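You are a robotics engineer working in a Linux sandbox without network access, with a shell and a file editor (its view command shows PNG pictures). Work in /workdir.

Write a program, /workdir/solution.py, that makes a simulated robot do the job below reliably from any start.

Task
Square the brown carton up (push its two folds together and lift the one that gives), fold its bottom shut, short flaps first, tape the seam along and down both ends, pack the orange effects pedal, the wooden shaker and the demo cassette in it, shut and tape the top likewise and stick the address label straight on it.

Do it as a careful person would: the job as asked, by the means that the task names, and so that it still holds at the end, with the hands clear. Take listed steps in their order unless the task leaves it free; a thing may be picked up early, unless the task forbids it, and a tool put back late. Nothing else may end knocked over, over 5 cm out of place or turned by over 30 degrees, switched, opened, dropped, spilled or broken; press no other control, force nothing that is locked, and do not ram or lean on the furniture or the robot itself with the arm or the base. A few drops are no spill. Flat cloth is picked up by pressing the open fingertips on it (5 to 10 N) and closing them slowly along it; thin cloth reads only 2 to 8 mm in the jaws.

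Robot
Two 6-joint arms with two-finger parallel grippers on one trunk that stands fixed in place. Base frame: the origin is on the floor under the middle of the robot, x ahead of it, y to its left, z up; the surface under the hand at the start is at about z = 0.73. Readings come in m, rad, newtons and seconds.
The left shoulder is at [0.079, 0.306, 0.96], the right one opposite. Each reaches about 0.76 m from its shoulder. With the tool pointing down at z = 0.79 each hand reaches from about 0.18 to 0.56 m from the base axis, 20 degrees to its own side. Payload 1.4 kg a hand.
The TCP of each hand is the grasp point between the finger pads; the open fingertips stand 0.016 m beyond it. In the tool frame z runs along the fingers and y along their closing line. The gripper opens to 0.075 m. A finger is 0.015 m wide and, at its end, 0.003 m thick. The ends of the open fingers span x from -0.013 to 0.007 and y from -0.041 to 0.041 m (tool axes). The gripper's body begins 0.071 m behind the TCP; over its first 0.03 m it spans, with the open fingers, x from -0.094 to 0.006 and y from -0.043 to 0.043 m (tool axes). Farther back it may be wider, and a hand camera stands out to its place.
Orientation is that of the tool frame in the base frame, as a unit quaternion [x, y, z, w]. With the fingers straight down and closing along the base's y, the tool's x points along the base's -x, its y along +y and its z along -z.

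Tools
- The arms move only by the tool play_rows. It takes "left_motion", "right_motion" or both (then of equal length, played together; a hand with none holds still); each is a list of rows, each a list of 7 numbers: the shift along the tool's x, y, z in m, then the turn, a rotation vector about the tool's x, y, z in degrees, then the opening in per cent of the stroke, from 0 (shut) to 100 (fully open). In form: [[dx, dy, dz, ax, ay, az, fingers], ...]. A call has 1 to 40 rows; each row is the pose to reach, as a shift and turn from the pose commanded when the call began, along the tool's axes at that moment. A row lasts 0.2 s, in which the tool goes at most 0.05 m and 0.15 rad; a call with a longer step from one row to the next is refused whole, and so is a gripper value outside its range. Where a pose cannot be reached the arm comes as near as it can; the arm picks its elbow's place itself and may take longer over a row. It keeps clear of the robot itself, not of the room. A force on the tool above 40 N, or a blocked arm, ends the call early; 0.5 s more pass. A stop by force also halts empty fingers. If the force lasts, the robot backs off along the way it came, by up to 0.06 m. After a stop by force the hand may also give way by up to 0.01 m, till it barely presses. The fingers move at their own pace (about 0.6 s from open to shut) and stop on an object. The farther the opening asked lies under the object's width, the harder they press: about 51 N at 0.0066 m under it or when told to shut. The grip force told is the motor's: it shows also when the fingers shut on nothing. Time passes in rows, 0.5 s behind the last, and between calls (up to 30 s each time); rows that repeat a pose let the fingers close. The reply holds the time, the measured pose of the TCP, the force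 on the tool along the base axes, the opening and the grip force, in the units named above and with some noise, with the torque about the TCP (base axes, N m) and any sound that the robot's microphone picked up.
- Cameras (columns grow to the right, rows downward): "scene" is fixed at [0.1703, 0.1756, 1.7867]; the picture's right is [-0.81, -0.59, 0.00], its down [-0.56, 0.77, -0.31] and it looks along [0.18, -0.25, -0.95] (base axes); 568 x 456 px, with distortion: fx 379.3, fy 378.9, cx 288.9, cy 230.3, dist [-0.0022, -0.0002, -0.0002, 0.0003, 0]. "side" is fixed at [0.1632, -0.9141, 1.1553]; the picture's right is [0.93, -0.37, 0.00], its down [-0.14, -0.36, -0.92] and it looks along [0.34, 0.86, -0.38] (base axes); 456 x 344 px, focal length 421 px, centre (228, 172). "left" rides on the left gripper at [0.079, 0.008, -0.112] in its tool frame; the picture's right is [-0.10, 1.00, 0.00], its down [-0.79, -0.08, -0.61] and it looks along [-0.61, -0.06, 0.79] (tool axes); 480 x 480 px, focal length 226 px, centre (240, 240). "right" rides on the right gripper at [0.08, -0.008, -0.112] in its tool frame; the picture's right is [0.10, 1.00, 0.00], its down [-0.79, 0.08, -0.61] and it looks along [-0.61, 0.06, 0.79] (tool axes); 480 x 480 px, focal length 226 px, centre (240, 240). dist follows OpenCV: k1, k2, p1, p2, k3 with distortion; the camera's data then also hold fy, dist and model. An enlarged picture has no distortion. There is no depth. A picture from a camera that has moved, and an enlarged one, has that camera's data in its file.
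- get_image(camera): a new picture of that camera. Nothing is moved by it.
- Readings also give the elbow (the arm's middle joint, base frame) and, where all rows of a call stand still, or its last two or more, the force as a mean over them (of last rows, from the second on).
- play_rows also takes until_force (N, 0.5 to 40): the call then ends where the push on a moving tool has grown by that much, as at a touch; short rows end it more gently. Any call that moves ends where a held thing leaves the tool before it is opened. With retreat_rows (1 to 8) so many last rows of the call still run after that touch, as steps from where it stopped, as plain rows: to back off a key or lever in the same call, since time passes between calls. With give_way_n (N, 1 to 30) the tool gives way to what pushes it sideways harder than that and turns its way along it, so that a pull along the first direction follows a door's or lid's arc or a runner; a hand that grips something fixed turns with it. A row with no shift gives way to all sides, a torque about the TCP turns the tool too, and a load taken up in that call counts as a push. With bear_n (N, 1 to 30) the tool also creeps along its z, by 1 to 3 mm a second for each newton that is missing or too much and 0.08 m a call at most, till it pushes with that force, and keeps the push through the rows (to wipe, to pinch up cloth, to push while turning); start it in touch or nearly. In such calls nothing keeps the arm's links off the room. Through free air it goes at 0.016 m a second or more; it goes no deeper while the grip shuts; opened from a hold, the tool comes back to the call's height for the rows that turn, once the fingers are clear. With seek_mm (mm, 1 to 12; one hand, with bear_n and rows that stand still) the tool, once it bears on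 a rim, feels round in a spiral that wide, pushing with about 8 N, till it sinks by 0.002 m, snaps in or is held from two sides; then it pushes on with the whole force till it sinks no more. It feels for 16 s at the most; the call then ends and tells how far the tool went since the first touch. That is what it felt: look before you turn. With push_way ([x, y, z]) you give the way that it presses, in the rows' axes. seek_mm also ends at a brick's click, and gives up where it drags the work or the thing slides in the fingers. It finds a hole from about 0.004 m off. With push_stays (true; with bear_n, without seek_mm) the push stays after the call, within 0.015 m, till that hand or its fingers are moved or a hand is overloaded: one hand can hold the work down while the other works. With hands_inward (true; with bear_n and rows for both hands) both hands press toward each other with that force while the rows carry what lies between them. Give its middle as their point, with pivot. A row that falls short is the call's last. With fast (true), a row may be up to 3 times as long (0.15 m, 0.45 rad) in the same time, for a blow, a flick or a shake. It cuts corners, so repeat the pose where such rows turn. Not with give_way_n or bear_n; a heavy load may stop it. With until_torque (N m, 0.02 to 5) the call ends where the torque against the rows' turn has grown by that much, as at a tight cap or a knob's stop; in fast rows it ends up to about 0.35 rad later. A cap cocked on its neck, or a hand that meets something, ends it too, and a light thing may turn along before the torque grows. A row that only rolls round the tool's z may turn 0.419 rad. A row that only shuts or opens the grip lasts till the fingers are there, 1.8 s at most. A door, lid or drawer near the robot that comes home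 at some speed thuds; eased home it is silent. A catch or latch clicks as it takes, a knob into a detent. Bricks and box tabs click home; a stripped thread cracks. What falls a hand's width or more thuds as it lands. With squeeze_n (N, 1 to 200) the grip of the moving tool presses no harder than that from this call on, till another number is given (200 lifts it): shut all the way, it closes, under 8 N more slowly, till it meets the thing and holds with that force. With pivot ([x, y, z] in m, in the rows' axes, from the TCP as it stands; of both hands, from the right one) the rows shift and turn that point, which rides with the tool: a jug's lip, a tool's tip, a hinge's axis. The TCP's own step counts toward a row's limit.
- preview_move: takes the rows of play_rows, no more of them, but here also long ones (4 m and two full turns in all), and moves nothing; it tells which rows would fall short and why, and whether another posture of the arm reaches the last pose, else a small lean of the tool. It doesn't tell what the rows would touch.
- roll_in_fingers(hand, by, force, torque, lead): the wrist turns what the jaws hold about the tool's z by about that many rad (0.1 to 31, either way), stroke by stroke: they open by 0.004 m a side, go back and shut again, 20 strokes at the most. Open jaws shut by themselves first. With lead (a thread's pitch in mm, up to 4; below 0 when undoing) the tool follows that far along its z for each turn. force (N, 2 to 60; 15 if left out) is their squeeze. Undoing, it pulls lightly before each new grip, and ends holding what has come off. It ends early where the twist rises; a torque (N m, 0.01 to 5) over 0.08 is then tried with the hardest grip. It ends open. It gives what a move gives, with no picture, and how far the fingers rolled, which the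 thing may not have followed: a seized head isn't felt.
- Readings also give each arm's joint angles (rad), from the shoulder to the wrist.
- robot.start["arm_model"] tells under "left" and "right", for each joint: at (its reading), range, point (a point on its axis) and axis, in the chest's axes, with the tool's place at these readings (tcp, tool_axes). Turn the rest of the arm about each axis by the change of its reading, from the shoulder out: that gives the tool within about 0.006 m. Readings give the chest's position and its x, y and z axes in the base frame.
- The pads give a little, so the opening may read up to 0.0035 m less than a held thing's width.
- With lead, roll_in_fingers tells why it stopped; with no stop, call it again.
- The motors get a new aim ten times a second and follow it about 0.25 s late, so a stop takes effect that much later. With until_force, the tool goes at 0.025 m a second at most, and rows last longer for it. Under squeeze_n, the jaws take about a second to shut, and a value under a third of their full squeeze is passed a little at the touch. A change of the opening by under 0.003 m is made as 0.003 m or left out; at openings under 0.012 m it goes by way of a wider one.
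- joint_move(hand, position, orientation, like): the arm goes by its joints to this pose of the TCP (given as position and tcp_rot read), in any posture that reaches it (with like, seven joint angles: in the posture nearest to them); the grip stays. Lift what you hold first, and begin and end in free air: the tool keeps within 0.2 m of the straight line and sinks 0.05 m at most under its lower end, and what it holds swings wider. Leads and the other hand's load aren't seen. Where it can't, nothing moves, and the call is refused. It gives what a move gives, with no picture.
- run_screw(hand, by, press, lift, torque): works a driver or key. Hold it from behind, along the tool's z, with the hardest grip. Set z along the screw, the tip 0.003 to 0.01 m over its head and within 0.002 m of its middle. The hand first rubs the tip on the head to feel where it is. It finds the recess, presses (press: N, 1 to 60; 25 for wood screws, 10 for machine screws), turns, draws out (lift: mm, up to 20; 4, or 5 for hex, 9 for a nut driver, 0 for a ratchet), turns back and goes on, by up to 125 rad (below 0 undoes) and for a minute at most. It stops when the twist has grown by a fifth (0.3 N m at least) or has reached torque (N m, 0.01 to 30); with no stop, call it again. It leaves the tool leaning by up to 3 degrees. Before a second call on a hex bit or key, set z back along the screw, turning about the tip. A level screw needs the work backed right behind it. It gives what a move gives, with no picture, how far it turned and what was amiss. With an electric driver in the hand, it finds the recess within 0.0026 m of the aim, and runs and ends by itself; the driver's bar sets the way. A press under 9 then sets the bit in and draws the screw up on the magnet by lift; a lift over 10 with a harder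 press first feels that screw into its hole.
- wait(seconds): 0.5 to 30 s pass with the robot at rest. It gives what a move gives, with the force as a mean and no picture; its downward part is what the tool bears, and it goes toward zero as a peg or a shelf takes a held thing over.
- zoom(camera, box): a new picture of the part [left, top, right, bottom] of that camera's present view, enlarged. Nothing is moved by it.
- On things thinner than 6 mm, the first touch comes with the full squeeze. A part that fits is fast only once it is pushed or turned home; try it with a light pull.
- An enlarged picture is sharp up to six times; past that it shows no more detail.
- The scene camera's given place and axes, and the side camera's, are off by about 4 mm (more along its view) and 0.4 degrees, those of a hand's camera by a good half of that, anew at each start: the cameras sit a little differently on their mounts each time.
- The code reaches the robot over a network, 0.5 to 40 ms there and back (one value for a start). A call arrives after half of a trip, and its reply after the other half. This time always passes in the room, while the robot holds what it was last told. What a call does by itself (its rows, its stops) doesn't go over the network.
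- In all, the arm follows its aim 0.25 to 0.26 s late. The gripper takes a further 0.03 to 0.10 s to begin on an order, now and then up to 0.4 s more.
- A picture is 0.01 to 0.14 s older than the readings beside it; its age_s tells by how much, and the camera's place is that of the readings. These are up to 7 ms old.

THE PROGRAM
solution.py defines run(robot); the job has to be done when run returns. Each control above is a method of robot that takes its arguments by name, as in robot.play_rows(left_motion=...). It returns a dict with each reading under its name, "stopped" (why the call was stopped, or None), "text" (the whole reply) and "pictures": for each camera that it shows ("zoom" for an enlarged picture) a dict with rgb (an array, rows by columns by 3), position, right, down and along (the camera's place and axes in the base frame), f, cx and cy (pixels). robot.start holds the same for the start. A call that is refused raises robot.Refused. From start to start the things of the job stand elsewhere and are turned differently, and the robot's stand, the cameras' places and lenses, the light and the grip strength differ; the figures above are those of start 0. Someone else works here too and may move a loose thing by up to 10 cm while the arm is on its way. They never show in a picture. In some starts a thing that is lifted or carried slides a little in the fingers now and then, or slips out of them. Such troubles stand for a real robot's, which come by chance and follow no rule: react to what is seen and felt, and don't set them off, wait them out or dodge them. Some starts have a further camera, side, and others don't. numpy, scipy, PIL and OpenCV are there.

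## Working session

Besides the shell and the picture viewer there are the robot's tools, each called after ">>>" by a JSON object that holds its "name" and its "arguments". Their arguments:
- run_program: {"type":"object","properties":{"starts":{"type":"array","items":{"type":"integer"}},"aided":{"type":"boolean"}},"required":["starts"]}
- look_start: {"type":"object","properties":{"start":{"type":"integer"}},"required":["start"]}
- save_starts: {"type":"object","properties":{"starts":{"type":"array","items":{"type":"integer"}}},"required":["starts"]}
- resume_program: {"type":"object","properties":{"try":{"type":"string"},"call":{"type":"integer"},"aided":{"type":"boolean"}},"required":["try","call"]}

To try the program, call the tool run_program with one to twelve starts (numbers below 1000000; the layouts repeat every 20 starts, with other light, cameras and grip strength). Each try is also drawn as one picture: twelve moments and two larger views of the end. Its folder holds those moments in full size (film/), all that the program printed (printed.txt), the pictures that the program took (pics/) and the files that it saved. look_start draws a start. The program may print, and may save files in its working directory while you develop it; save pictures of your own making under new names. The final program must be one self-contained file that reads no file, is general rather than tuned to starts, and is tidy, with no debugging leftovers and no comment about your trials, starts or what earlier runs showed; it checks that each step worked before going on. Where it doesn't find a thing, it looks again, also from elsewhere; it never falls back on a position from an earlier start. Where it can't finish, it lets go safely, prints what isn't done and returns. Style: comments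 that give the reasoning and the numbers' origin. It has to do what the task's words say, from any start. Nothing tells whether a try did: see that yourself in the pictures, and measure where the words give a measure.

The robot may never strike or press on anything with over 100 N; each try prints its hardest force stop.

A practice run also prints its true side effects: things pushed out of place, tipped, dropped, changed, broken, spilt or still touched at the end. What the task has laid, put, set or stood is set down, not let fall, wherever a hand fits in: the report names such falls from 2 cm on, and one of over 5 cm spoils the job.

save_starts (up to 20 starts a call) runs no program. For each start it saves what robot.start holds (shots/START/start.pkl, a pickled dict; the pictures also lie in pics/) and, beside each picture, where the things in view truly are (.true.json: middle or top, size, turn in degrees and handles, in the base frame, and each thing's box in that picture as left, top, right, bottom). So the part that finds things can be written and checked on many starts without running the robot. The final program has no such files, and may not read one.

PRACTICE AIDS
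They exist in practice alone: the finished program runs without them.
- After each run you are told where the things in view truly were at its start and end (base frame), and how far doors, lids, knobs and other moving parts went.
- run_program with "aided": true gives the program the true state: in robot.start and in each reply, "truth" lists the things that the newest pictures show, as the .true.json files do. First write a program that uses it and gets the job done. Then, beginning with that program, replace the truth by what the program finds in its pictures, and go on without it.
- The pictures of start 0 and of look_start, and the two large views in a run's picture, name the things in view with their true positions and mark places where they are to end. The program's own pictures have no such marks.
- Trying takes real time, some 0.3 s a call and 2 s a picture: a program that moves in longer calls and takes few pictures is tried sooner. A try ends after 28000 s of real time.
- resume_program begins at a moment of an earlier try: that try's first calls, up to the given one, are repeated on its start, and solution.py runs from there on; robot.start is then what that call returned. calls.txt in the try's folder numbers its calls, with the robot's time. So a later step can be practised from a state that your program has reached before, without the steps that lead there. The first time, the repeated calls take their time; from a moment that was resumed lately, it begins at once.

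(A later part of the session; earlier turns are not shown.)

```bash
cd /workdir; cat src/m_tape.py
```

```text
from l_fold import *

ROLLER, ROLLER_RADIUS = vec(0.1415, -0.05, 0.029), 0.012  # the roller's middle, in the gun's frame
END = LONG + CARD / 2 + ROLLER_RADIUS  # from the carton's middle to that of a roller on an end wall
LEG = 0.062  # how far down the ends the roller goes; the tape stops about 15 mm short of that
STICK = 6.0  # N on the roller: the tape sticks where it is rolled on with about 4, and the joints' friction takes up to 2
ANCHOR = 13.0  # N on the carton's top keep it from sliding under that, at a friction of 0.3 both above and below
SIDE = {"left": -1, "right": 1}


def strip(top):
    """The roller's place along the seam and over the top, and the gun's pitch, at the turning points of a strip.

    The tape wraps the roller on one side only, so the gun has to pitch forward as it goes round the carton. On a high
    carton it pitches further, which keeps its handle under the left arm. At 39 degrees its blade meets the last wall.
    """
    return ((-END - 0.02, -0.055, -10), (-END, 0.012, -10), (0.04, 0.012, 25),
            (END, 0.012, np.interp(top, (0.105, 0.179), (62, 78))), (END, -LEG, 50), (END, -LEG, 33), (END + 0.03, -LEG, 45))


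def gun_at(frame, top, along, up, pitch):
    """The gun's frame with its roller over the seam, which it follows from right to left."""
    return frame * Pose((-along, 0, top + up), aim(vec(0, -1, 0), vec(sin(pitch), 0, -cos(pitch)))) * Pose(-ROLLER)


def leaning(azimuth, lean, roll):
    """Tool axes that lean from straight down toward an azimuth; at roll 0 the camera is underneath."""
    return aim(heading(azimuth) * sin(lean)[..., None] - UP * cos(lean)[..., None], -UP) @ turn(UP, roll)


def holding(frame, top, lean, yaw=0.0):
    """The open left hand with one fingertip on each long flap."""
    return frame * tipped(xyz(-0.03, 0, top), leaning(yaw + 0 * lean, lean, 0))


def least_gap(some, others):
    """The gap between two sets of balls, for each of a stack of them."""
    if len(some) > 40:
        return in_parts(least_gap, some, others, size=40)
    a, b = some[..., :3], others[..., :3]
    square = dot(a, a)[..., None] + dot(b, b)[..., None, :] - 2 * a @ b.swapaxes(-1, -2)
    return (np.sqrt(np.abs(square)) - some[..., 3, None] - others[..., None, :, 3]).min((-1, -2))


def tape_contrast(picture, middles, across):
    """How much redder and how much lighter a strip is at these points than beside it; 1 is the least that tape shows.

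    Tape goes 0.7 of the step from card's colour to its roll's (0.2 in deep shade), or shines where it mirrors a lamp.
    Bare card differs by under 0.05 in both. Places that the robot hides are left out.
    """
    pixels = picture.view.pixel((middles[:, None] + np.outer((-0.012, 0.012, -0.042, 0.042), across)).reshape(-1, 3))
    tint, light = log_colour(picture.view.rgb)
    step = vec(*TINTS["tape"]) - TINTS["card"]
    images = (tint @ step / (step @ step) / 0.12, light / 0.12)
    contrast = np.column_stack([sample(image, pixels).reshape(-1, 4) @ vec(1, 1, -1, -1) / 2 for image in images])
    log("tape", np.round(contrast.T, 1).tolist())  #D
    return contrast[sample(picture.hidden * 1.0, pixels).reshape(-1, 4).max(1) == 0]


class Taper(Folder):
    """Tapes the seam with the tape gun."""

    tape_look = None  # the contrast of the taped seam in the scene camera

    def strip_room(self, frames, top):
        """The right hand's stations for a strip, and the balls that the gun goes through."""
        guns = [gun_at(frames, top, *point) for point in strip(top)]
        balls = np.vstack([block.balls(0.025) for block in self.things["tape gun"].blocks])
        return ([("right", gun * gun_grasp(), 0.024, []) for gun in guns], np.concatenate([placed(balls, gun) for gun in guns], -2))

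    def last_turn(self, frames, top):
        """The gun's frames on its way round the left end, and the right hand's commands for them."""
        guns = [gun_at(frames, top, *point) for point in strip(top)[3:6]]
        return guns, [self.arm["right"].pushing(gun * gun_grasp(), (GUN_WEIGHT * UP, gun(GUN_MIDDLE)), (force, gun(ROLLER)))
                      for gun, force in zip(guns, (-STICK * UP, STICK * frames.R[..., 0], STICK * frames.R[..., 0]))]

    def anchors(self, frames, top, styles):
        """For each style and frame: the left hand pressing on the far flap, past the gun at the left end; and its ease."""
        left, (guns, commands) = self.arm["left"], self.last_turn(frames, top)
        balls = np.vstack([block.balls(0.02) for block in self.things["tape gun"].blocks])
        swept = np.concatenate([placed(balls, gun) for gun in guns], -2)
        passing = np.concatenate([self.guard("right", command) for command in commands], -2)
        lid = span((-LONG, LONG), (-SHORT, SHORT), (0, top))
        poses, eases = [], []
        for along, *angles in zip(*styles):
            tool = tipped(vec(-along, 0.04, top), leaning(*angles))
            pose = frames * tool
            room = np.minimum(least_gap(arm_balls(left, left.solve(pose)[0], hand_balls(0.0))[:, 16:], swept),
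                              least_gap(self.guard("left", self.pressing("left", pose, -ANCHOR * UP)), passing) - 0.005)
            poses.append(pose)
            # Pressed down near its corner, the carton would swing round that.
            eases.append(np.minimum(self.ease("left", pose, self.fixed(), (), 0.0), room / 0.03) - 10 * max(along - 0.06, 0)
                         - (clearance(placed(hand_balls(0.0)[8:], tool), [lid]) < 0.001))
        return Pose.stack(poses), np.array(eases)

    def anchor(self, top):
        """Pin the carton down with the left hand and pull against the roller's push, where the robot lets the gun go by."""
        frame = self.carton.frame
        styles = grid((0.03, 0.045, 0.06, 0.075, 0.09), np.arange(-60, -14, 15), (55, 65), np.arange(-90, 1, 30))
        poses, eases = self.anchors(Pose.stack([frame]), top, styles)
        for k in np.argsort(-eases[:, 0])[[0, 1, 2, 4, 7, 11, 16, 22]]:
            pose = poses[k, 0]
            command = self.pressing("left", pose, -ANCHOR * UP - 2.5 * frame.R[:, 0])
            log("anchor", np.round(eases[k], 2), np.array(styles)[:, k])  #D
            self.travel("left", pose.moved(0.025 * UP), self.obstacles())
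            if self.allowed({"left": [command] * 4, "right": [self.cmd["right"]] + self.last_turn(frame, top)[1]}):
                return self.move({"left": [pose, command]}, speed=0.08, hold=1)
        self.park("left", self.obstacles())

    def seal(self):
        """Tape the seam, and once more if there are bare places."""
        strips = 0
        while not (self.carton.flaps.min() == 90 and self.taped()):
            strips += 1
            if strips > 3:
                raise Failed("the tape does not cover the seam")
            try:
                self.tape()
            except Slipped:
                self.lift_off("left")
                self.lost("right")
            self.track()

    def seam_contrast(self):
        seam = self.carton.frame(xyz(np.linspace(-0.097, 0.097, 17), 0, self.carton.top()))
        across = self.carton.frame.R[:, 1]
        sides = np.vstack([seam + 0.045 * across, seam - 0.045 * across])
        self.clear_view(sides, self.obstacles())
        return tape_contrast(self.look("scene", sides), seam, across)

    def taped(self):
        """Whether there is tape on the whole seam, and 40 mm down both ends."""
        frame, seam = self.carton.frame, self.seam_contrast()
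        self.tape_look, shown = np.median(seam, 0), list(seam)
        for hand, side in SIDE.items():
            leg = frame(xyz(side * (LONG + CARD / 2), 0, self.carton.top() - vec(0.034, 0.04, 0.046)))
            self.face(hand, leg.mean(0), side * frame.R[:, 0])
            # An end may lie in deep shade, where a third of the contrast has to do; the mean takes the grain out.
            contrast = tape_contrast(self.look(hand), leg, frame.R[:, 1])
            shown += [3 * contrast.mean(0)] if len(contrast) else []
            self.park(hand, self.obstacles(), np.vstack(self.carton.shape()))
        return all(np.abs(contrast).max() > 1 for contrast in shown)

    def tape(self):
        carton = self.carton
        top = carton.top()
        stations, swept = self.strip_room(Pose.stack([carton.frame]), top)
        self.arrange(stations, 0.0, swept)
        self.park("left", self.obstacles())
        self.fetch(self.things["tape gun"], uses(self.things["tape gun"]))
        rest, tool = self.last_seen, self.held["right"][1]
        self.travel("right", self.bearing_load("right", gun_at(carton.frame, top, -END - 0.04, 0, -10) * tool), self.obstacles(), 0.15)
        self.check_hold("right")
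        self.hold_shut(top)
        self.first_end(top)
        # The tape keeps the flaps shut from here on, and the roller's own pressure keeps the carton in its place.
        carton.reshape(flaps=np.full(4, 90.0), colours=("card", "tape"))
        self.lift_off("left", -0.5 * carton.frame.R[:, 0])
        self.move({"left": [0.0]})
        self.park("left", self.obstacles() + [Cloud("gun", swept[0])])
        self.second_end(top)
        self.lift_off("left")
        self.park("left", self.obstacles(), np.vstack(carton.shape()))
        self.put("right", rest)

    def lift_off(self, hand, aside=0.0):
        now = self.pose(hand)
        self.move({hand: [now, now.moved(0.04 * (UP + aside))]}, speed=0.07)

    def hold_shut(self, top):
        """Press both long flaps down with the left hand, which also keeps the carton from sliding under the roller.

        Each flap takes 6.5 N near its edge. The less the hand leans, the harder it can press.
        """
        carton = self.carton
        lean, yaw = grid(np.arange(20, 66, 5), np.arange(-30, 31, 10))
        poses = holding(carton.frame, top, lean, yaw)
        ease = self.rate([("left", poses.moved(rise * UP), 0.06, [carton.body()]) for rise in (0, 0.08)], self.obstacles(carton)[1:])
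        pose = poses[int((np.minimum(3 * ease, 1) - np.abs(yaw) / 100 - lean / 50).argmax())]
        log("holder", round(ease.max(), 2), np.round(pose.R[:, 2] @ carton.frame.R, 2))  #D
        push = 0.2 * carton.frame.R[:, 0] - UP
        self.reach("left", pose.moved(0.08 * UP), 0.06)
        self.move({"left": [pose.moved(0.045 * UP), self.pressing("left", pose.moved(0.02 * UP), 8 * push), 0.04]}, speed=0.06, hold=2)
        log("flaps hold it up", np.round(1000 * (self.tip("left")[2] - BENCH - top)), np.round(carton.flaps))  #D
        lag = LAG
        for _ in range(5):
            # A hand that the flaps still hold up lags by that much more; one that is taken for blocked stops pressing.
            high = max(self.tip("left")[2] - BENCH - top, 0)
            if self.move({"left": self.pressing("left", pose.moved(high * UP), 16 * push, lag)}, speed=0.04, hold=2):
                lag -= 0.008
            elif high < 0.005:
                break
        if not -0.015 < self.tip("left")[2] - BENCH - top < 0.012:
            self.lift_off("left")
            raise Failed("the flaps can't be held shut")
        peek(self, f"held {carton.frame.inv()(self.tip('left'))} {self.force('left')}")  #D

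    def roller(self, top):
        """Where the roller is: along the seam, and over the top."""
        x, _, z = self.carton.frame.inv()((self.pose("right") * self.held["right"][1].inv())(ROLLER))
        return -x, z - top

    def roll(self, top, along, up, pitch, forward=0.0, down=0.0, hold=1):
        """Bring the roller to a place and have it push there with these forces; returns where it has got to."""
        frame, tool = self.carton.frame, self.held["right"][1]
        gun = gun_at(frame, top, along, up, pitch)
        command = self.bearing_load("right", gun * tool, (-forward * frame.R[:, 0] - down * UP, gun(ROLLER)))
        self.move({"right": command}, speed=0.04, spin=15, hold=hold)
        self.check_hold("right")
        log(now(self), "roll", np.round([along * 1000, up * 1000, pitch, forward, down]), np.round(1000 * frame.inv()((self.pose("right") * tool.inv())(ROLLER)) * (-1, 1, 1) - (0, 0, 1000 * top)), np.round((self.force("right") + 4.3 * UP) @ frame.R))  #D
        return self.roller(top)

    def first_end(self, top):
        """Roll the tape up the right end and onto the top."""
        self.roll(top, *strip(top)[0])
        # Where the roller meets the wall tells where the carton is, as the gun lies in the hand.
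        wall = -END
        self.carton.frame *= Pose((wall - self.roll(top, wall + 0.002, -LEG, -10, 2.5, hold=2)[0], 0, 0))
        slid = 0.0
        for up in (-LEG, 0):
            # The wall and the arm give 3 mm; more than that is the carton sliding on.
            more = max(self.roll(top, wall, up, -10, STICK)[0] - wall - 0.006, 0)
            self.carton.frame, slid = self.carton.frame * Pose((-more, 0, 0)), slid + more
        peek(self, "leg", self.carton.frame(LONG, 0, top - 0.03), 0.09)  #D
        # Under pressure the roller would snap over the edge and run on loose, so it is set down anew just behind it.
        self.roll(top, wall, 0.004, -10, 0, hold=0)
        for along in wall + vec(0.02, 0.025, 0.03):
            self.roll(top, along - 0.008, 0.024, -10, hold=0)
            self.roll(top, along, 0.018, -10, hold=0)
            level = self.roll(top, along, ROLLER_RADIUS, -10, 0.1, STICK + 1)[1]
            if level > 0.003:
                break
        else:
            level = ROLLER_RADIUS  # with the tape stuck on, the only way out is to go on and cut it
        self.roll(top, max(-0.04 - slid, along), level, -8, 0.6, STICK + 1, hold=2)
        peek(self, "first end", self.carton.frame(LONG, 0, top - 0.03), 0.09)  #D

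    def second_end(self, top):
        """Roll on along the seam and down the left end, and cut the tape."""
        level, steep, u = self.roller(top)[1], strip(top)[3][2], self.carton.frame.R[:, 0]
        for along, pitch in ((0.02, 15), (0.05, 35), (0.07, 55), (0.085, steep)):
            along, level = self.roll(top, along, level, pitch, 0.6, STICK + 1, hold=2)
        peek(self, "top")  #D
        self.anchor(top)
        peek(self, f"anchor {self.carton.frame.inv()(self.tip('left'))} {self.force('left')}")  #D
        for along in np.arange(along + 0.006, END + 0.015, 0.006):
            wall, up = self.roll(top, along, level, steep, 0.6, STICK if along < LONG else 4)
            if up < level - 0.008:
                break
        wall = max(wall, END - 0.006)
        level -= ROLLER_RADIUS
        wall = self.roll(top, wall, level - 0.009, steep, -1.5)[0]
        for down, pitch in ((0.009, steep), (0.035, (steep + 50) / 2), (LEG, 50)):
            self.roll(top, wall, level - down, pitch, -STICK, 0.6)
        peek(self, f"second end {self.carton.frame.inv()(self.tip('left'))} {self.force('left')}")  #D
        wall, up = self.roller(top)
        for pitch in (42, 33):
            self.roll(top, wall, up, pitch, -3, hold=2)
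        self.roll(top, wall + 0.035, up, 45)
        peek(self, "cut")  #D
```

```bash
cd /workdir; cat src/n_turn.py src/o_pack.py
```

```text
from m_tape import *

# The carton's height with the one end shut, and then with both.
FIRST_TOP, SECOND_TOP = FLAP + 2 * RIM + CARD / 2, 2 * RIM + CARD
# Held between two fingertips under its centre of gravity and a little in front of it, the carton swings over when lifted,
# and hangs 40 to 65 degrees short of upright. Their way from there (ahead, up, the left hand's roll): up, rolling to help
# it on; down till its edge is on the bench; and ahead, round that edge.
SWING = ((0, 0, 20), (0, 0.02, 20), (0, 0.045, 15), (-0.005, 0.065, 5), (-0.01, 0.065, -20),
         (-0.015, 0.04, -20), (0.005, 0.042, -20), (0.025, 0.038, -20), (0.035, 0.02, -20), (0.04, -0.004, -20))
PIVOT = vec(0, -0.026, 0.089)
SWING_ROOM = span((-0.108, 0.108), (-0.165, 0.105), (0.02, 0.27))
SLAB = span((-0.108, 0.108), (-0.2, 0.115), (-0.05, 0.3))  # between the planes of its end walls: no place for the arms then


class Turner(Taper):
    """Chooses where the carton is worked on, brings it there and turns it over."""

    def work_room(self, frames, tops):
        """The stations that matter most for the choice of a work place, and the balls swept there."""
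        stations, swept = [], [placed(self.footprint().balls(0.02), frames)]
        for top in tops:
            own, balls = self.strip_room(frames, top)
            stations += own + [("left", holding(frames, top + rise, 45), 0.06, []) for rise in (0, 0.06)]
            swept.append(balls)
        if FIRST_TOP in tops:
            swept.append(placed(SWING_ROOM.balls(0.02), frames))
        return stations, np.concatenate(swept, -2)

    @staticmethod
    def footprint():
        return upright(2 * LONG + CARD, 2 * SHORT + 0.02, FIRST_TOP)

    def work_places(self, tops, frames=None):
        """Frames for the standing carton, the best first, and their worth for closing it at these heights."""
        frames = frames or flat_pose(*grid(np.arange(0.38, 0.53, 0.02), np.arange(-0.32, -0.07, 0.02), np.arange(-70, -45, 4)))
        worth, ease = self.judge(*self.work_room(frames, tops))
        worth += 15 * np.minimum(self.ground.depth(frames(self.footprint().corners()[::2] * 0.8)).min(-1), 0)
        # Of equally good places, those in the middle of what the arms can do leave the most room for error.
        worth -= 2 * np.linalg.norm(frames.p[:, :2] - (0.45, -0.2), axis=1) + np.abs(bearing(frames.R[..., 0]) + 57) / 100
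        order = np.argsort(-worth)[:300]
        frames, worth, ease = frames[order], worth[order], ease[order]
        styles = np.array([(0.06, -45, 65, -60), (0.06, -45, 65, -30), (0.03, -45, 65, -60), (0.085, -45, 65, -45), (0.085, -30, 65, -30)], float).T
        more = [self.anchors(frames, top, styles)[1].max(0) for top in tops]
        if FIRST_TOP in tops:
            more.append(self.swing_ease(frames) + 0.1)
        worth += comfort(np.min([ease] + more, 0)) - comfort(ease)
        order = np.argsort(-worth)[:24]
        log("places", np.round(place_of(frames[order[0]]), 3), np.round(worth[order[[0, -1]]], 2))  #D
        return frames[order], worth[order]

    def reserve(self, tops):
        """Keep the best work place free of loose things from now on."""
        frames = self.work_places(tops)[0][:1]
        stations, swept = self.work_room(frames, tops)
        self.zone = self.room_for(stations, 0, swept)
        self.site = [upright(2 * LONG + 0.03, 2 * SHORT + 0.03, FIRST_TOP).within(frames[0])]

    def bring_to_work(self, tops):
        """Slide the carton back if it has strayed to where the gun can't follow it."""
        for _ in range(3):
            here = self.work_places(tops, Pose.stack([self.carton.frame]))[1][0]
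            frames, worth = self.work_places(tops)
            if here > min(worth[0] - 0.35, 0.9):
                return
            self.drag(frames, worth)

    def turn_over(self):
        """Turn the carton from its open end onto the taped one."""
        carton = self.carton
        for pivot in PIVOT - np.outer((0, 0.004, 0.01, 0.018), (0, 1, 0)):
            if not carton.sealed:
                self.swing(pivot)
                self.track("lying")
            self.stand((SECOND_TOP,))
            # The two ends have the same outline; only the tape tells them apart.
            if np.linalg.norm(np.median(self.seam_contrast(), 0) - self.tape_look) > 0.6 * np.linalg.norm(self.tape_look):
                self.reserve((SECOND_TOP,))
                return self.bring_to_work((SECOND_TOP,))
            carton.reshape(sealed=False, flaps=np.full(4, 90.0))
        raise Failed("the carton does not turn over")

    def stand(self, tops):
        for _ in range(3):
            if self.carton.stance == "lying":
                self.stand_up(*self.work_places(tops))
        if self.carton.stance == "lying":
            raise Failed("the carton does not stand up")

    @staticmethod
    def swinging(hand, frame, axes, k, gap=0.0, pivot=PIVOT):
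        """A hand with its fingertips at an end wall, at stage k of the swing; its axes are given in the carton's frame."""
        ahead, up, roll = SWING[k]
        return frame * tipped(pivot + vec(SIDE[hand] * (LONG + CARD / 2 + gap), ahead, up), axes @ turn(UP, roll * (hand == "left")))

    def swing_stations(self, hand, frame, axes):
        return [(hand, self.swinging(hand, frame, axes, k, gap), 0.0, []) for k, gap in ((0, 0.03), (0, 0), (4, 0), (-1, 0.02))]

    def swing_ease(self, frames):
        """For each frame: the ease of the right hand, which has to reach round the carton to turn it over."""
        arm, eases = self.arm["right"], []
        for style in vec((135, 50, 45), (135, 60, -165), (120, 70, 165), (135, 40, -150)):
            stations = self.swing_stations("right", frames, leaning(*style))
            links = arm_balls(arm, arm.solve(stations[1][1])[0], np.zeros((0, 4)))
            links[..., :3] = (links[..., :3] - frames.p[:, None]) @ frames.R
            eases.append(np.minimum(self.rate(stations, self.fixed()), clearance(links, [SLAB]) / 0.025))
        return np.max(eases, 0)

    def swing(self, pivot):
        carton = self.carton
        frame, u = carton.frame, carton.frame.R[:, 0]
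        axes = {}
        for h in HANDS:
            some = turn(vec(0, 1, 0), SIDE[h] * 90) @ orientations(60)
            axes[h] = some[self.styles_for(lambda _, i: [(*station[:3], [SLAB.within(frame)]) for station in self.swing_stations(h, frame, some[i])],
                                           1, 0.5 * np.abs(some[:, 0, 2]))]
        self.arrange([station for h in HANDS for station in self.swing_stations(h, frame, axes[h])], 0.0,
                     placed(SWING_ROOM.balls(0.02), frame)[None])
        log("swing", [np.round(axes[h][0, :, 2], 2) for h in HANDS])  #D

        def tool(hand, k, gap=0.0):
            return self.swinging(hand, frame, axes[hand][0], k, gap, pivot)

        def squeezing(hand, k, force=6.5):
            """Enough to bear the carton's 1 N, and too little to keep it from swinging."""
            return self.pressing(hand, tool(hand, k), -SIDE[hand] * force * u + 0.5 * UP)

        for h in HANDS:
            self.reach(h, tool(h, 1, 0.03), 0.0)
        self.move({h: [tool(h, 0, 0.012), squeezing(h, 0, 2), squeezing(h, 0)] for h in HANDS}, speed=0.04, hold=2)
        peek(self, "swing " + " ".join(f"{np.round(1000 * frame.inv()(self.tip(h)))} {np.round(self.force(h) @ frame.R)}" for h in HANDS))  #D
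        self.move({h: [squeezing(h, k) for k in range(1, 5)] for h in HANDS}, speed=0.04, spin=20, hold=4)
        peek(self, "hangs")  #D
        self.move({h: [squeezing(h, k) for k in range(5, len(SWING))] for h in HANDS}, speed=0.03, hold=2)
        peek(self, "down")  #D
        self.move({h: [tool(h, -1), tool(h, -2, 0.03)] for h in HANDS}, speed=0.05)
        carton.frame = frame * Pose((0, 2 * pivot[1] + SWING[-1][0], 0))
        carton.reshape(sealed=True, shear=89.0, flaps=np.zeros(4), folded=0)  # the shut flaps have squared it
        for h in HANDS:
            self.park(h, self.obstacles(), np.vstack(carton.shape()))
from n_turn import *


def stowing(frame, along, height, lean):
    """The right hand in or over the open carton, with its camera over the near flap."""
    return frame * by_tip(xyz(along, STOW_TIP[1] + 0.0005 * (STOW_LEAN - lean), height), xyz(0, -sin(lean), -cos(lean)), vec(0, -1, 0))


class Packer(Turner):
    """Packs the three things."""

    def pack(self, thing):
        for _ in range(3):
            self.uncover(thing)
            self.fetch(thing, uses(thing))
            try:
                return self.stow(thing)
            except Slipped:
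                self.lost("right")
        raise Failed(f"the {thing.name} keeps slipping out of the hand")

    def uncover(self, thing):
        """Slide the carton aside if it keeps both hands from a thing, to where the right one can still pack it."""
        carton, ways = self.carton, [("right", uses(thing), 1.0)] + [(hand, grasps(thing), 0.0) for hand in HANDS]
        if any(score > 0 for hand, choices, _ in ways for score, *_ in self.ways_to_take(hand, thing, choices)):
            return
        frames = flat_pose(*grid(np.arange(0.28, 0.5, 0.02), np.arange(-0.46, 0.05, 0.03), np.arange(-110, -35, 10)))
        frames = frames[self.ground.depth(frames(self.footprint().corners()[::2] * 0.8)).min(-1) > 0]
        frames = frames[clearance(placed(carton.blocks[0].balls(0.025), frames), self.obstacles(carton)[1:] + self.trunk) > 0.01]
        stations = [("right", stowing(frames, STOWAGE[thing.name][0], height, lean), 0.03, []) for height, lean in ((STOW_TIP[2], STOW_LEAN), (0.26, -30))]
        packable, best = self.rate(stations, self.obstacles(carton, thing)[1:]), -9.0
        for hand, choices, bonus in ways:
            for score, _, pose in self.ways_to_take(hand, thing, choices, carton)[:8]:
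                balls = self.arm_at(hand, Pose.stack([pose, pose * Pose(-0.06 * UP)]), self.opening_for(thing))
                gap = clearance(placed(balls, frames.inv()), carton.blocks)
                best = np.maximum(best, np.minimum(score, gap / 0.02 - 0.3) + bonus * (gap > 0.015))
        worth = best + comfort(np.minimum(packable, 0.5)) + self.nearness(carton, frames) - carton.frame.gap(frames)[1] / 2
        order = np.argsort(-worth)[:24]
        log("uncover", np.round(worth[order[0]], 2), np.round(best[order[0]], 2), np.round(packable[order[0]], 2))  #D
        self.zone, self.site = [], []
        self.drag(frames[order], worth[order])

    def stow(self, thing):
        """Lower what the right hand holds into the carton."""
        for _ in range(3):
            way = self.hold_over(thing)
            if self.confirm("right", self.carton):
                break
        # The arm's errors are taken out while the thing still hangs free; once it touches, it would drag the carton along.
        for pose in way[1:]:
            error = np.clip(self.cmd["right"].p - self.pose("right").p, -0.012, 0.012)
            self.glide({"right": pose.moved(error)}, speed=0.07, hold=1)
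        for _ in range(2):
            high = self.tip("right")[2] - BENCH - STOW_TIP[2]
            if high > 0.001:
                self.move({"right": self.cmd["right"].moved(-min(high, 0.008) * UP)}, speed=0.04, hold=1)
        self.check_hold("right")
        log("release", np.round(1000 * self.carton.frame.inv()(self.tip("right"))), self.force("right"), self.width("right"))  #D
        self.move({"right": [self.width("right") + 0.009]}, hold=3)
        self.let_go("right", None)
        self.glide({"right": way[::-1]}, speed=0.1)

    def hold_over(self, thing):
        """Bring a thing over its place in the carton; returns the tool's way down from there."""
        carton, along = self.carton, STOWAGE[thing.name][0]
        # High up the wrist can't hold the tool upright, so it leans away from the robot there.
        leans = np.arange(-5, -41, -5)
        hanging = placed(self.load["right"], stowing(Pose(), 0, 0, leans))
        heights = carton.blocks[0].half[2] * 2 + 0.015 - (hanging[..., 2] - hanging[..., 3]).min(-1)
        ease = self.ease("right", stowing(carton.frame, along, heights, leans), self.obstacles(carton))
        k = int((np.minimum(ease, 0.6) + leans / 200).argmax())
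        way = [stowing(carton.frame, along, height, np.interp(height, (0.1, heights[k]), (STOW_LEAN, leans[k])))
               for height in np.linspace(heights[k], STOW_TIP[2] + 0.008, 6)]
        log("stow", thing.name, leans[k], round(heights[k], 3), np.round(ease[k], 2), np.round(self.arm["right"].solve(Pose.stack(way))[1], 2))  #D
        self.make_way("right", Pose.stack(way))
        self.travel("right", self.bearing_load("right", way[0]), self.obstacles(), speed=0.15)
        self.check_hold("right")
        return way
```

```bash
cd /workdir; for s in 4 11; do echo == $s; grep -n -E "spread|landed|STOP|stop|push [0-9]+ [0-9]+ \[|push [0-9.]+ [0-9.]+ \[" runs/100_start$s/log.txt | head -42 | cut -c1-170; done; cat t/dry.py | head -70
```

```text
== 4
6:spread 0.004 [ 0.4  0.9 -1. ] [ 1.   0.9 -1. ] 0.06 0.0 0
8:[73 t=120]   !! stopped in row 3 (left hand): the force on the tool passed its limit at 40 N (the readings are from after the 
9:[74 t=121]   !! stopped in row 2 (left hand): the force on the tool passed its limit at 40 N (the readings are from after the 
10:[75 t=122]   !! stopped in row 3 (left hand): the force on the tool passed its limit at 40 N (the readings are from after the 
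11:landed left 0.0019 [-0.107  0.011  0.005]
12:landed right 0.0021 [0.261 0.009 0.006]
13:[78 t=126]   !! stopped in row 6 (right hand): the held thing left the tool; the commanded pose is now the measured one
14:[78 t=126] push 4 0 [-0.105  0.005  0.005] [0.257 0.004 0.008]
15:[79 t=128] push 10 0 [-0.102  0.002  0.005] [0.253 0.001 0.008]
16:[80 t=130] push 13 0 [-0.102  0.002  0.005] [0.251 0.001 0.017]
17:[81 t=132] push 16 8 [-0.101  0.002  0.006] [0.249 0.001 0.025]
18:[82 t=133] push 16 15 [-0.101  0.001  0.006] [0.246 0.002 0.043]
19:[83 t=134] push 12.8 25 [-0.102  0.002  0.005] [0.239 0.004 0.069]
20:[84 t=136] push 9.6 40 [-0.103  0.002  0.005] [0.215 0.008 0.107]
22:[86 t=138]   !! stopped in row 4 (right hand): the held thing left the tool; the commanded pose is now the measured one
23:[86 t=138] push 6 60 [-0.106  0.003  0.004] [0.192 0.015 0.133]
24:[87 t=141] push 4.5 80 [-0.104  0.002  0.005] [0.122 0.001 0.158]
25:[88 t=143] push 4 92 [-0.103  0.001  0.005] [ 0.096 -0.001  0.157]
26:[89 t=144] push 4 92 [-0.101 -0.     0.009] [ 0.096 -0.002  0.157]
27:[90 t=147] push 4 92 [-0.04  -0.     0.014] [0.156 0.001 0.157]
28:[91 t=149] push 2.5 102 [-0.051  0.002  0.005] [ 0.137 -0.003  0.143]
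30:[93 t=150] push 7 106 [ 0.073 -0.007  0.135] [ 3.8 -0.2  3.3]
31:[96 t=156] push 7 115 [ 0.05  -0.026  0.116] [1.  0.2 2.5]
32:[97 t=158] push 5 127 [ 0.019 -0.01   0.116] [1.6 0.2 5. ]
33:[98 t=160] push 5 137 [-0.006  0.004  0.116] [3.1 0.  6.8]
35:[100 t=162] push 1 120 [ 0.027 -0.005  0.132] [-0.1 -0.2  0.6]
36:[101 t=164] push 0 105 [0.062 0.001 0.151] [-0.2  0.5  0.2]
37:[102 t=166] push 0 88 [0.104 0.003 0.158] [ 0.3 -0.2  0.9]
78:[166 t=290]   !! stopped in row 1 (right hand): the held thing left the tool; the commanded pose is now the measured one
79:[167 t=291]   !! stopped in row 2 (right hand): the held thing left the tool; the commanded pose is now the measured one
247:[509 t=905]   !! stopped in row 2 (right hand): the held thing left the tool; the commanded pose is now the measured one
== 11
9:spread 0.004 [ 0.4  0.6 -1. ] [ 1.  -0.1 -1. ] 0.06 0.08 0
11:[148 t=224]   !! stopped in row 2 (left hand): the force on the tool passed its limit at 40 N (the readings are from after the 
12:landed left 0.0001 [-0.109  0.005  0.003]
13:landed right -0.0025 [0.265 0.004 0.002]
14:[153 t=230] push 4 0 [-0.107  0.005  0.005] [0.254 0.001 0.003]
15:[154 t=232] push 10 0 [-0.105  0.004  0.006] [0.252 0.003 0.003]
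16:[155 t=234] push 13 0 [-0.104  0.004  0.006] [0.25  0.003 0.014]
17:[156 t=236] push 16 8 [-0.103  0.004  0.006] [0.248 0.004 0.024]
18:[157 t=237] push 16 15 [-0.103  0.004  0.006] [0.244 0.006 0.04 ]
19:[158 t=239] push 12.8 25 [-0.104  0.004  0.006] [0.239 0.009 0.058]
20:[159 t=240] push 9.6 40 [-0.106  0.005  0.006] [0.238 0.009 0.071]
22:[161 t=243] push 5 20 [-0.108  0.005  0.005] [0.244 0.002 0.051]
23:[162 t=246] push 0 0 [-0.11   0.005  0.004] [0.258 0.002 0.007]
26:spread 0.004 [ 0.4  0.6 -1. ] [ 1.  -0.1 -1. ] 0.06 0.08 0
31:spread 0.004 [ 0.4  0.6 -1. ] [ 1.  -0.1 -1. ] 0.06 0.08 0
32:landed left 0.0006 [-0.113  0.004  0.004]
33:landed right -0.0024 [0.265 0.002 0.002]
34:[178 t=283] push 4 0 [-0.106  0.001  0.005] [0.25  0.    0.006]
35:[179 t=285] push 10 0 [-0.104  0.001  0.006] [ 0.249 -0.     0.007]
36:[180 t=287] push 17 0 [-0.091 -0.007  0.007] [ 0.231 -0.006  0.031]
37:[181 t=288] push 20 8 [-0.091 -0.007  0.007] [ 0.23  -0.006  0.031]
38:[182 t=290] push 20 15 [-0.091 -0.007  0.007] [ 0.233 -0.004  0.032]
39:[183 t=291] push 16.0 25 [-0.091 -0.007  0.008] [ 0.24  -0.001  0.041]
40:[184 t=293] push 12.0 40 [-0.095 -0.005  0.008] [0.24  0.002 0.059]
42:[186 t=295] push 6 60 [-0.107 -0.002  0.004] [0.223 0.026 0.095]
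43:[187 t=297] push 4.5 80 [-0.111 -0.001  0.005] [0.133 0.011 0.142]
44:[188 t=299] push 4 92 [-0.111 -0.002  0.005] [0.109 0.006 0.142]
45:[189 t=300] push 4 92 [-0.111 -0.001  0.005] [0.109 0.004 0.147]
46:[190 t=304] push 4 92 [-0.054  0.078  0.006] [0.166 0.085 0.15 ]
47:[191 t=306] push 2.5 102 [-0.054  0.078  0.005] [0.165 0.094 0.126]
49:[193 t=307] push 7 106 [0.102 0.014 0.122] [ 7.5  0.5 -0.4]
51:[196 t=315] push 7 115 [0.055 0.008 0.122] [0.6 0.2 0.5]
52:[197 t=317] push 5 127 [0.026 0.007 0.112] [-0.5  0.1  0.9]
53:[198 t=318] push 5 137 [0.007 0.006 0.095] [-0.4  0.6  0.4]
55:[200 t=321] push 1 120 [0.034 0.003 0.127] [-0.2  0.2 -0.1]
56:[201 t=323] push 0 105 [0.068 0.002 0.145] [-0.2 -0.7  0.1]
57:[202 t=325] push 0 88 [0.111 0.004 0.154] [-0.7  0.4  0.5]
"""Planning-only run: python3 dry.py layout[:seed] ...   (V=1 for the whole log)"""
import os
os.environ['OPENBLAS_NUM_THREADS']=os.environ['OMP_NUM_THREADS']='1'
from ckl import *
import traceback, copy, resource
import q_job
from q_job import *
q_job.traceback=traceback
V=int(os.environ.get('V',0))
OUT=[]
def P(f): x=place_of(f); return f'({x[0]*1000:.0f},{x[1]*1000:.0f},{x[2]:.0f})'
def lg(*a):
    if V>1 or V and a[0] in('arrange','places','fold','spread','stand','anchor','holder','stow','label','swing'): print('    ',*a)
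    if a[0]=='shift': OUT.append(f'{a[1][-6:]}:{a[2][0]}{a[3]}->({a[5][0]*1000:.0f},{a[5][1]*1000:.0f},{a[5][2]:.0f})')
    if a[0]=='TROUBLE': OUT.append('TROUBLE:'+a[1].strip().split('\n')[-1][-40:])
    if a[0]=='uncover': OUT.append(f'uncover{a[1]}/{a[2]}/{a[3]}')
    if a[0]=='spread': OUT.append(f'spread{a[4]},{a[5]},{a[6]}')
    if a[0]=='drag': OUT.append(f'drag->({a[2][0]*1000:.0f},{a[2][1]*1000:.0f},{a[2][2]:.0f})')
    if a[0]=='arrange' and a[2]<0.2: OUT.append(f'[{sys._getframe(2).f_code.co_name} {a[2]}]')
    if a[0]=='anchor' and a[1][0]<0.1: OUT.append(f'[anchor {a[1][0]}]')
    if a[0]=='holder' and a[1]<0.2: OUT.append(f'[holder {a[1]}]')
    if a[0]=='stow' and a[4]<0.2: OUT.append(f'[stow {a[4]}]')
builtins.log=lg; builtins.carton_truth=lambda b:''
_push=Kinematics.pushing
class Dry(Worker):
    def move(s,paths,**o):
        paths={h:[getattr(p,'true',p) for p in (v if isinstance(v,(list,tuple)) else [v])] for h,v in paths.items()}
        return super().move(paths,**o)
    def force(s,h): return vec(0,0,5)
    def land(s,h,p): s.move({h:p}); return 0.0
    def allowed(s,p): return True
    def taped(s): s.tape_look=vec(2,0); return True
    def seam_contrast(s): return np.zeros((5,2))
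    def labelled(s): return True
    def look(s,*a): return types.SimpleNamespace(view=types.SimpleNamespace(rgb=0))
    def hold_shut(s,top):
        try: super().hold_shut(top)
        except Failed as e:
            if 'held shut' not in str(e): raise
    def on_feeder(s): return False
    def jog(s,mm,deg):
        c=s.carton; c.frame=c.frame*Pose(np.r_[s.noise.normal(size=2)*mm/1000*s.nz,0],turn(UP,s.noise.normal()*deg*s.nz))
    def spread(s,q): super().spread(q); s.jog(8,3)
    def stand_up(s,*a): super().stand_up(*a); s.jog(8,3)
    def fold(s,k,t): r=super().fold(k,t); s.jog(5,2); return r
    def tape(s): super().tape(); s.jog(8,3)
    def swing(s,p):
        super().swing(p); s.jog(8,2)
        if s.lie: s.carton.frame*=Pose((0,-0.11,0)); s.carton.reshape(stance='lying')
def pushing(self,pose,*loads):
    c=_push(self,pose,*loads); c.true=pose; return c
Kinematics.pushing=pushing
def state(n):
    run,ground,things=pickle.load(open(f'/workdir/st/{n}.pkl','rb'))
    b=load(run,'survey',Dry); b.ground,b.things,b.carton=ground,things,things['carton']; return b
def why(b,hand,pose,opening,near):
    arm=b.arm[hand]; q,m=arm.solve(pose); balls=arm_balls(arm,q,b.carried(hand,opening))
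    r={f"{o.name}.{i}:":float(clearance(balls,[o])/0.03) for i,o in enumerate(b.fixed()+b.trunk)}; r['core']=float(b.body_gap(hand,q)/0.03)
    r[f'joint{np.minimum(q-arm.low,arm.high-q).argmin()}']=float(m/0.35); r['near']=float(b.ease(hand,pose,[],[BENCH_TOP]+near,opening))+1e-6
    k=min(r,key=r.get); return f'{hand[0]}:{k}{r[k]:.2f}'
_arr=Handler.arrange
def arr(s,stations,liking,*sw):
    worth,ease=s.judge(stations,*sw); k=int((worth+liking).argmax())
    if ease[k]<0.15: OUT.append('{'+' '.join(why(s,h,p[k],w,n) for h,p,w,n in stations)+('' if not sw else ' swept '+str(min((round(float(clearance(sw[0][sw[1][k] if sw[1:] else k],[o]))/0.03,2),o.name) for o in s.fixed()+s.trunk)))+'}')
    return _arr(s,stations,liking,*sw)
Handler.arrange=arr
_tv=Mover.travel
def tv(s,hand,goal,obstacles,speed=0.24):
    try: return _tv(s,hand,goal,obstacles,speed)
    except Failed:
```

```bash
cd /workdir; sed -n 70,140p t/dry.py; cat t/ckl.py; ls runs/100_start4; sed -n 70,78p runs/100_start4/calls.txt | cut -c1-400; sed -n 6,11p runs/100_start4/log.txt | cut -c1-500; sed -n 9,12p runs/100_start11/log.txt | cut -c1-500
```

```text
    except Failed:
        for p in (s.cmd[hand],goal):
            q,m=s.arm[hand].solve(p); B=arm_balls(s.arm[hand],q,s.carried(hand))
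            r=sorted((round(1000*float(clearance(B,[o]))),o.name) for o in list(obstacles)+s.trunk+[s.other(hand)])
            OUT.append(f'<{np.round(q,1)} m{m:.2f} {r[:2]} core {1000*s.body_gap(hand,q):.0f}>')
        raise
Mover.travel=tv
TAGS='survey square stand close1 seal1 turn pedal shaker cassette close2 seal2 label tidy'.split()
def dry(n,seed=0,upto=None):
    b=state(n)
    if b is None: return
    b.noise=np.random.default_rng(seed); b.nz=seed>0; b.lie=seed%3==2; t=time.time(); OUT.clear(); ok=True
    if V: print({k:P(v.frame) for k,v in b.things.items()})
    for tag,(_,step) in list(zip(TAGS,b.steps()))[1:]:
        if tag==upto: return b
        m=len(OUT)
        if V: print('  ',tag)
        try:
            e=b.attempt(step)
            if e: raise e
        except Exception as e:
            OUT.append('FAILED '+' '.join(f.name for f in traceback.extract_tb(e.__traceback__)[-4:])+': '+str(e)); ok=False
            if V: traceback.print_exc()
        if tag in('stand','turn') or not ok: OUT.append('@'+P(b.carton.frame))
        if len(OUT)>m: OUT.insert(m,'|'+tag)
        if not ok: break
    print(f'{n}:{seed} {"ok" if ok else "BAD"} {time.time()-t:.0f}s {resource.getrusage(0).ru_maxrss//1024}MB',*OUT,flush=True)
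    return b
def one(a): dry(*map(int,a.split(':')))
if __name__=='__main__':
    from multiprocessing import Pool
    with Pool(2,maxtasksperchild=1) as p: p.map(one,sys.argv[1:],1)
from off import *
import builtins, types
builtins.save=builtins.keep=lambda *a:None; builtins.log=print; builtins.peek=lambda *a,**k:None; builtins.now=lambda b:''
def load(run,name,cls):
    d=sorted(glob.glob(f'/workdir/runs/{run}*'))[0]
    k=[l.split() for l in open(d+'/marks.txt') if l.split()[0]==name][-1][2]
    d,start,_,_=pickle.load(open(f'/workdir/ck/{k}.pkl','rb'))
    b=cls(types.SimpleNamespace(start=start)); b.__dict__.update(d)
    def play(rows,options):
        for h in rows[-1]: b.cmd[h],b.grip[h]=rows[-1][h]
        setq(b,{h:b.arm[h].solve(b.cmd[h])[0] for h in HANDS})
        for h in HANDS: b.state[h+'_grip_width']=b.grip[h] if h not in b.held else 0.022
        m=min(b.arm[h].solve(Pose.stack([r[h][0] for r in rows]))[1].min() for h in rows[0])
        if m<0: print('   !! out of reach',list(rows[0]),round(m,2))
    b.play=play; b.wait=lambda *a:None; b.track=lambda *a:None; b.confirm=lambda *a:True; b.find=lambda *a:None
    return b
def pic(b,run,name,cam='scene'):
    import json; from PIL import Image
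    d=sorted(glob.glob(f'/workdir/runs/{run}*'))[0]; j=json.load(open(f'{d}/pics/{name}.json')); j['rgb']=np.array(Image.open(f'{d}/pics/{name}.png').convert('RGB'))
    return b.develop(cam,j)
calls.txt
film
film.png
in_all.pkl
in_all.png
label_hangs.png
log.txt
marks.txt
peeks.txt
pics
pk085.png
pk092.png
pk099.png
pk125.png
pk180.png
pk276.png
pk281.png
pk287.png
pk295.png
pk299.png
pk308.png
pk312.png
pk338.png
pk340.png
pk342.png
pk522.png
pk577.png
pk582.png
pk588.png
pk596.png
pk600.png
pk609.png
pk613.png
pk646.png
pk652.png
pk656.png
printed.txt
solution.py
trk067.pkl
trk067.png
trk105.pkl
trk105.png
trk116.pkl
trk116.png
trk130.pkl
trk130.png
trk150.pkl
trk150.png
trk175.pkl
trk175.png
trk201.pkl
trk201.png
trk218.pkl
trk218.png
trk228.pkl
trk228.png
trk236.pkl
trk236.png
trk245.pkl
trk245.png
trk323.pkl
trk323.png
trk347.pkl
trk347.png
trk357.pkl
trk357.png
trk495.pkl
trk495.png
trk518.pkl
trk518.png
trk543.pkl
trk543.png
trk561.pkl
trk561.png
trk624.pkl
trk624.png
trk649.pkl
trk649.png
trk683.pkl
trk683.png
70 116.3 s get_image
71 117.5 s play_rows
72 118.4 s play_rows
73 119.8 s play_rows
74 120.8 s play_rows
75 121.9 s play_rows
76 123.0 s play_rows
77 124.2 s play_rows
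78 126.2 s play_rows
spread 0.004 [ 0.4  0.9 -1. ] [ 1.   0.9 -1. ] 0.06 0.0 0
confirm carton 0.51 [-2.3  3.2  0.1]
[73 t=120]   !! stopped in row 3 (left hand): the force on the tool passed its limit at 40 N (the readings are from after the 
[74 t=121]   !! stopped in row 2 (left hand): the force on the tool passed its limit at 40 N (the readings are from after the 
[75 t=122]   !! stopped in row 3 (left hand): the force on the tool passed its limit at 40 N (the readings are from after the 
landed left 0.0019 [-0.107  0.011  0.005]
spread 0.004 [ 0.4  0.6 -1. ] [ 1.  -0.1 -1. ] 0.06 0.08 0
confirm carton 0.9 [-0.9  1.5  3.3]
[148 t=224]   !! stopped in row 2 (left hand): the force on the tool passed its limit at 40 N (the readings are from after the 
landed left 0.0001 [-0.109  0.005  0.003]
```

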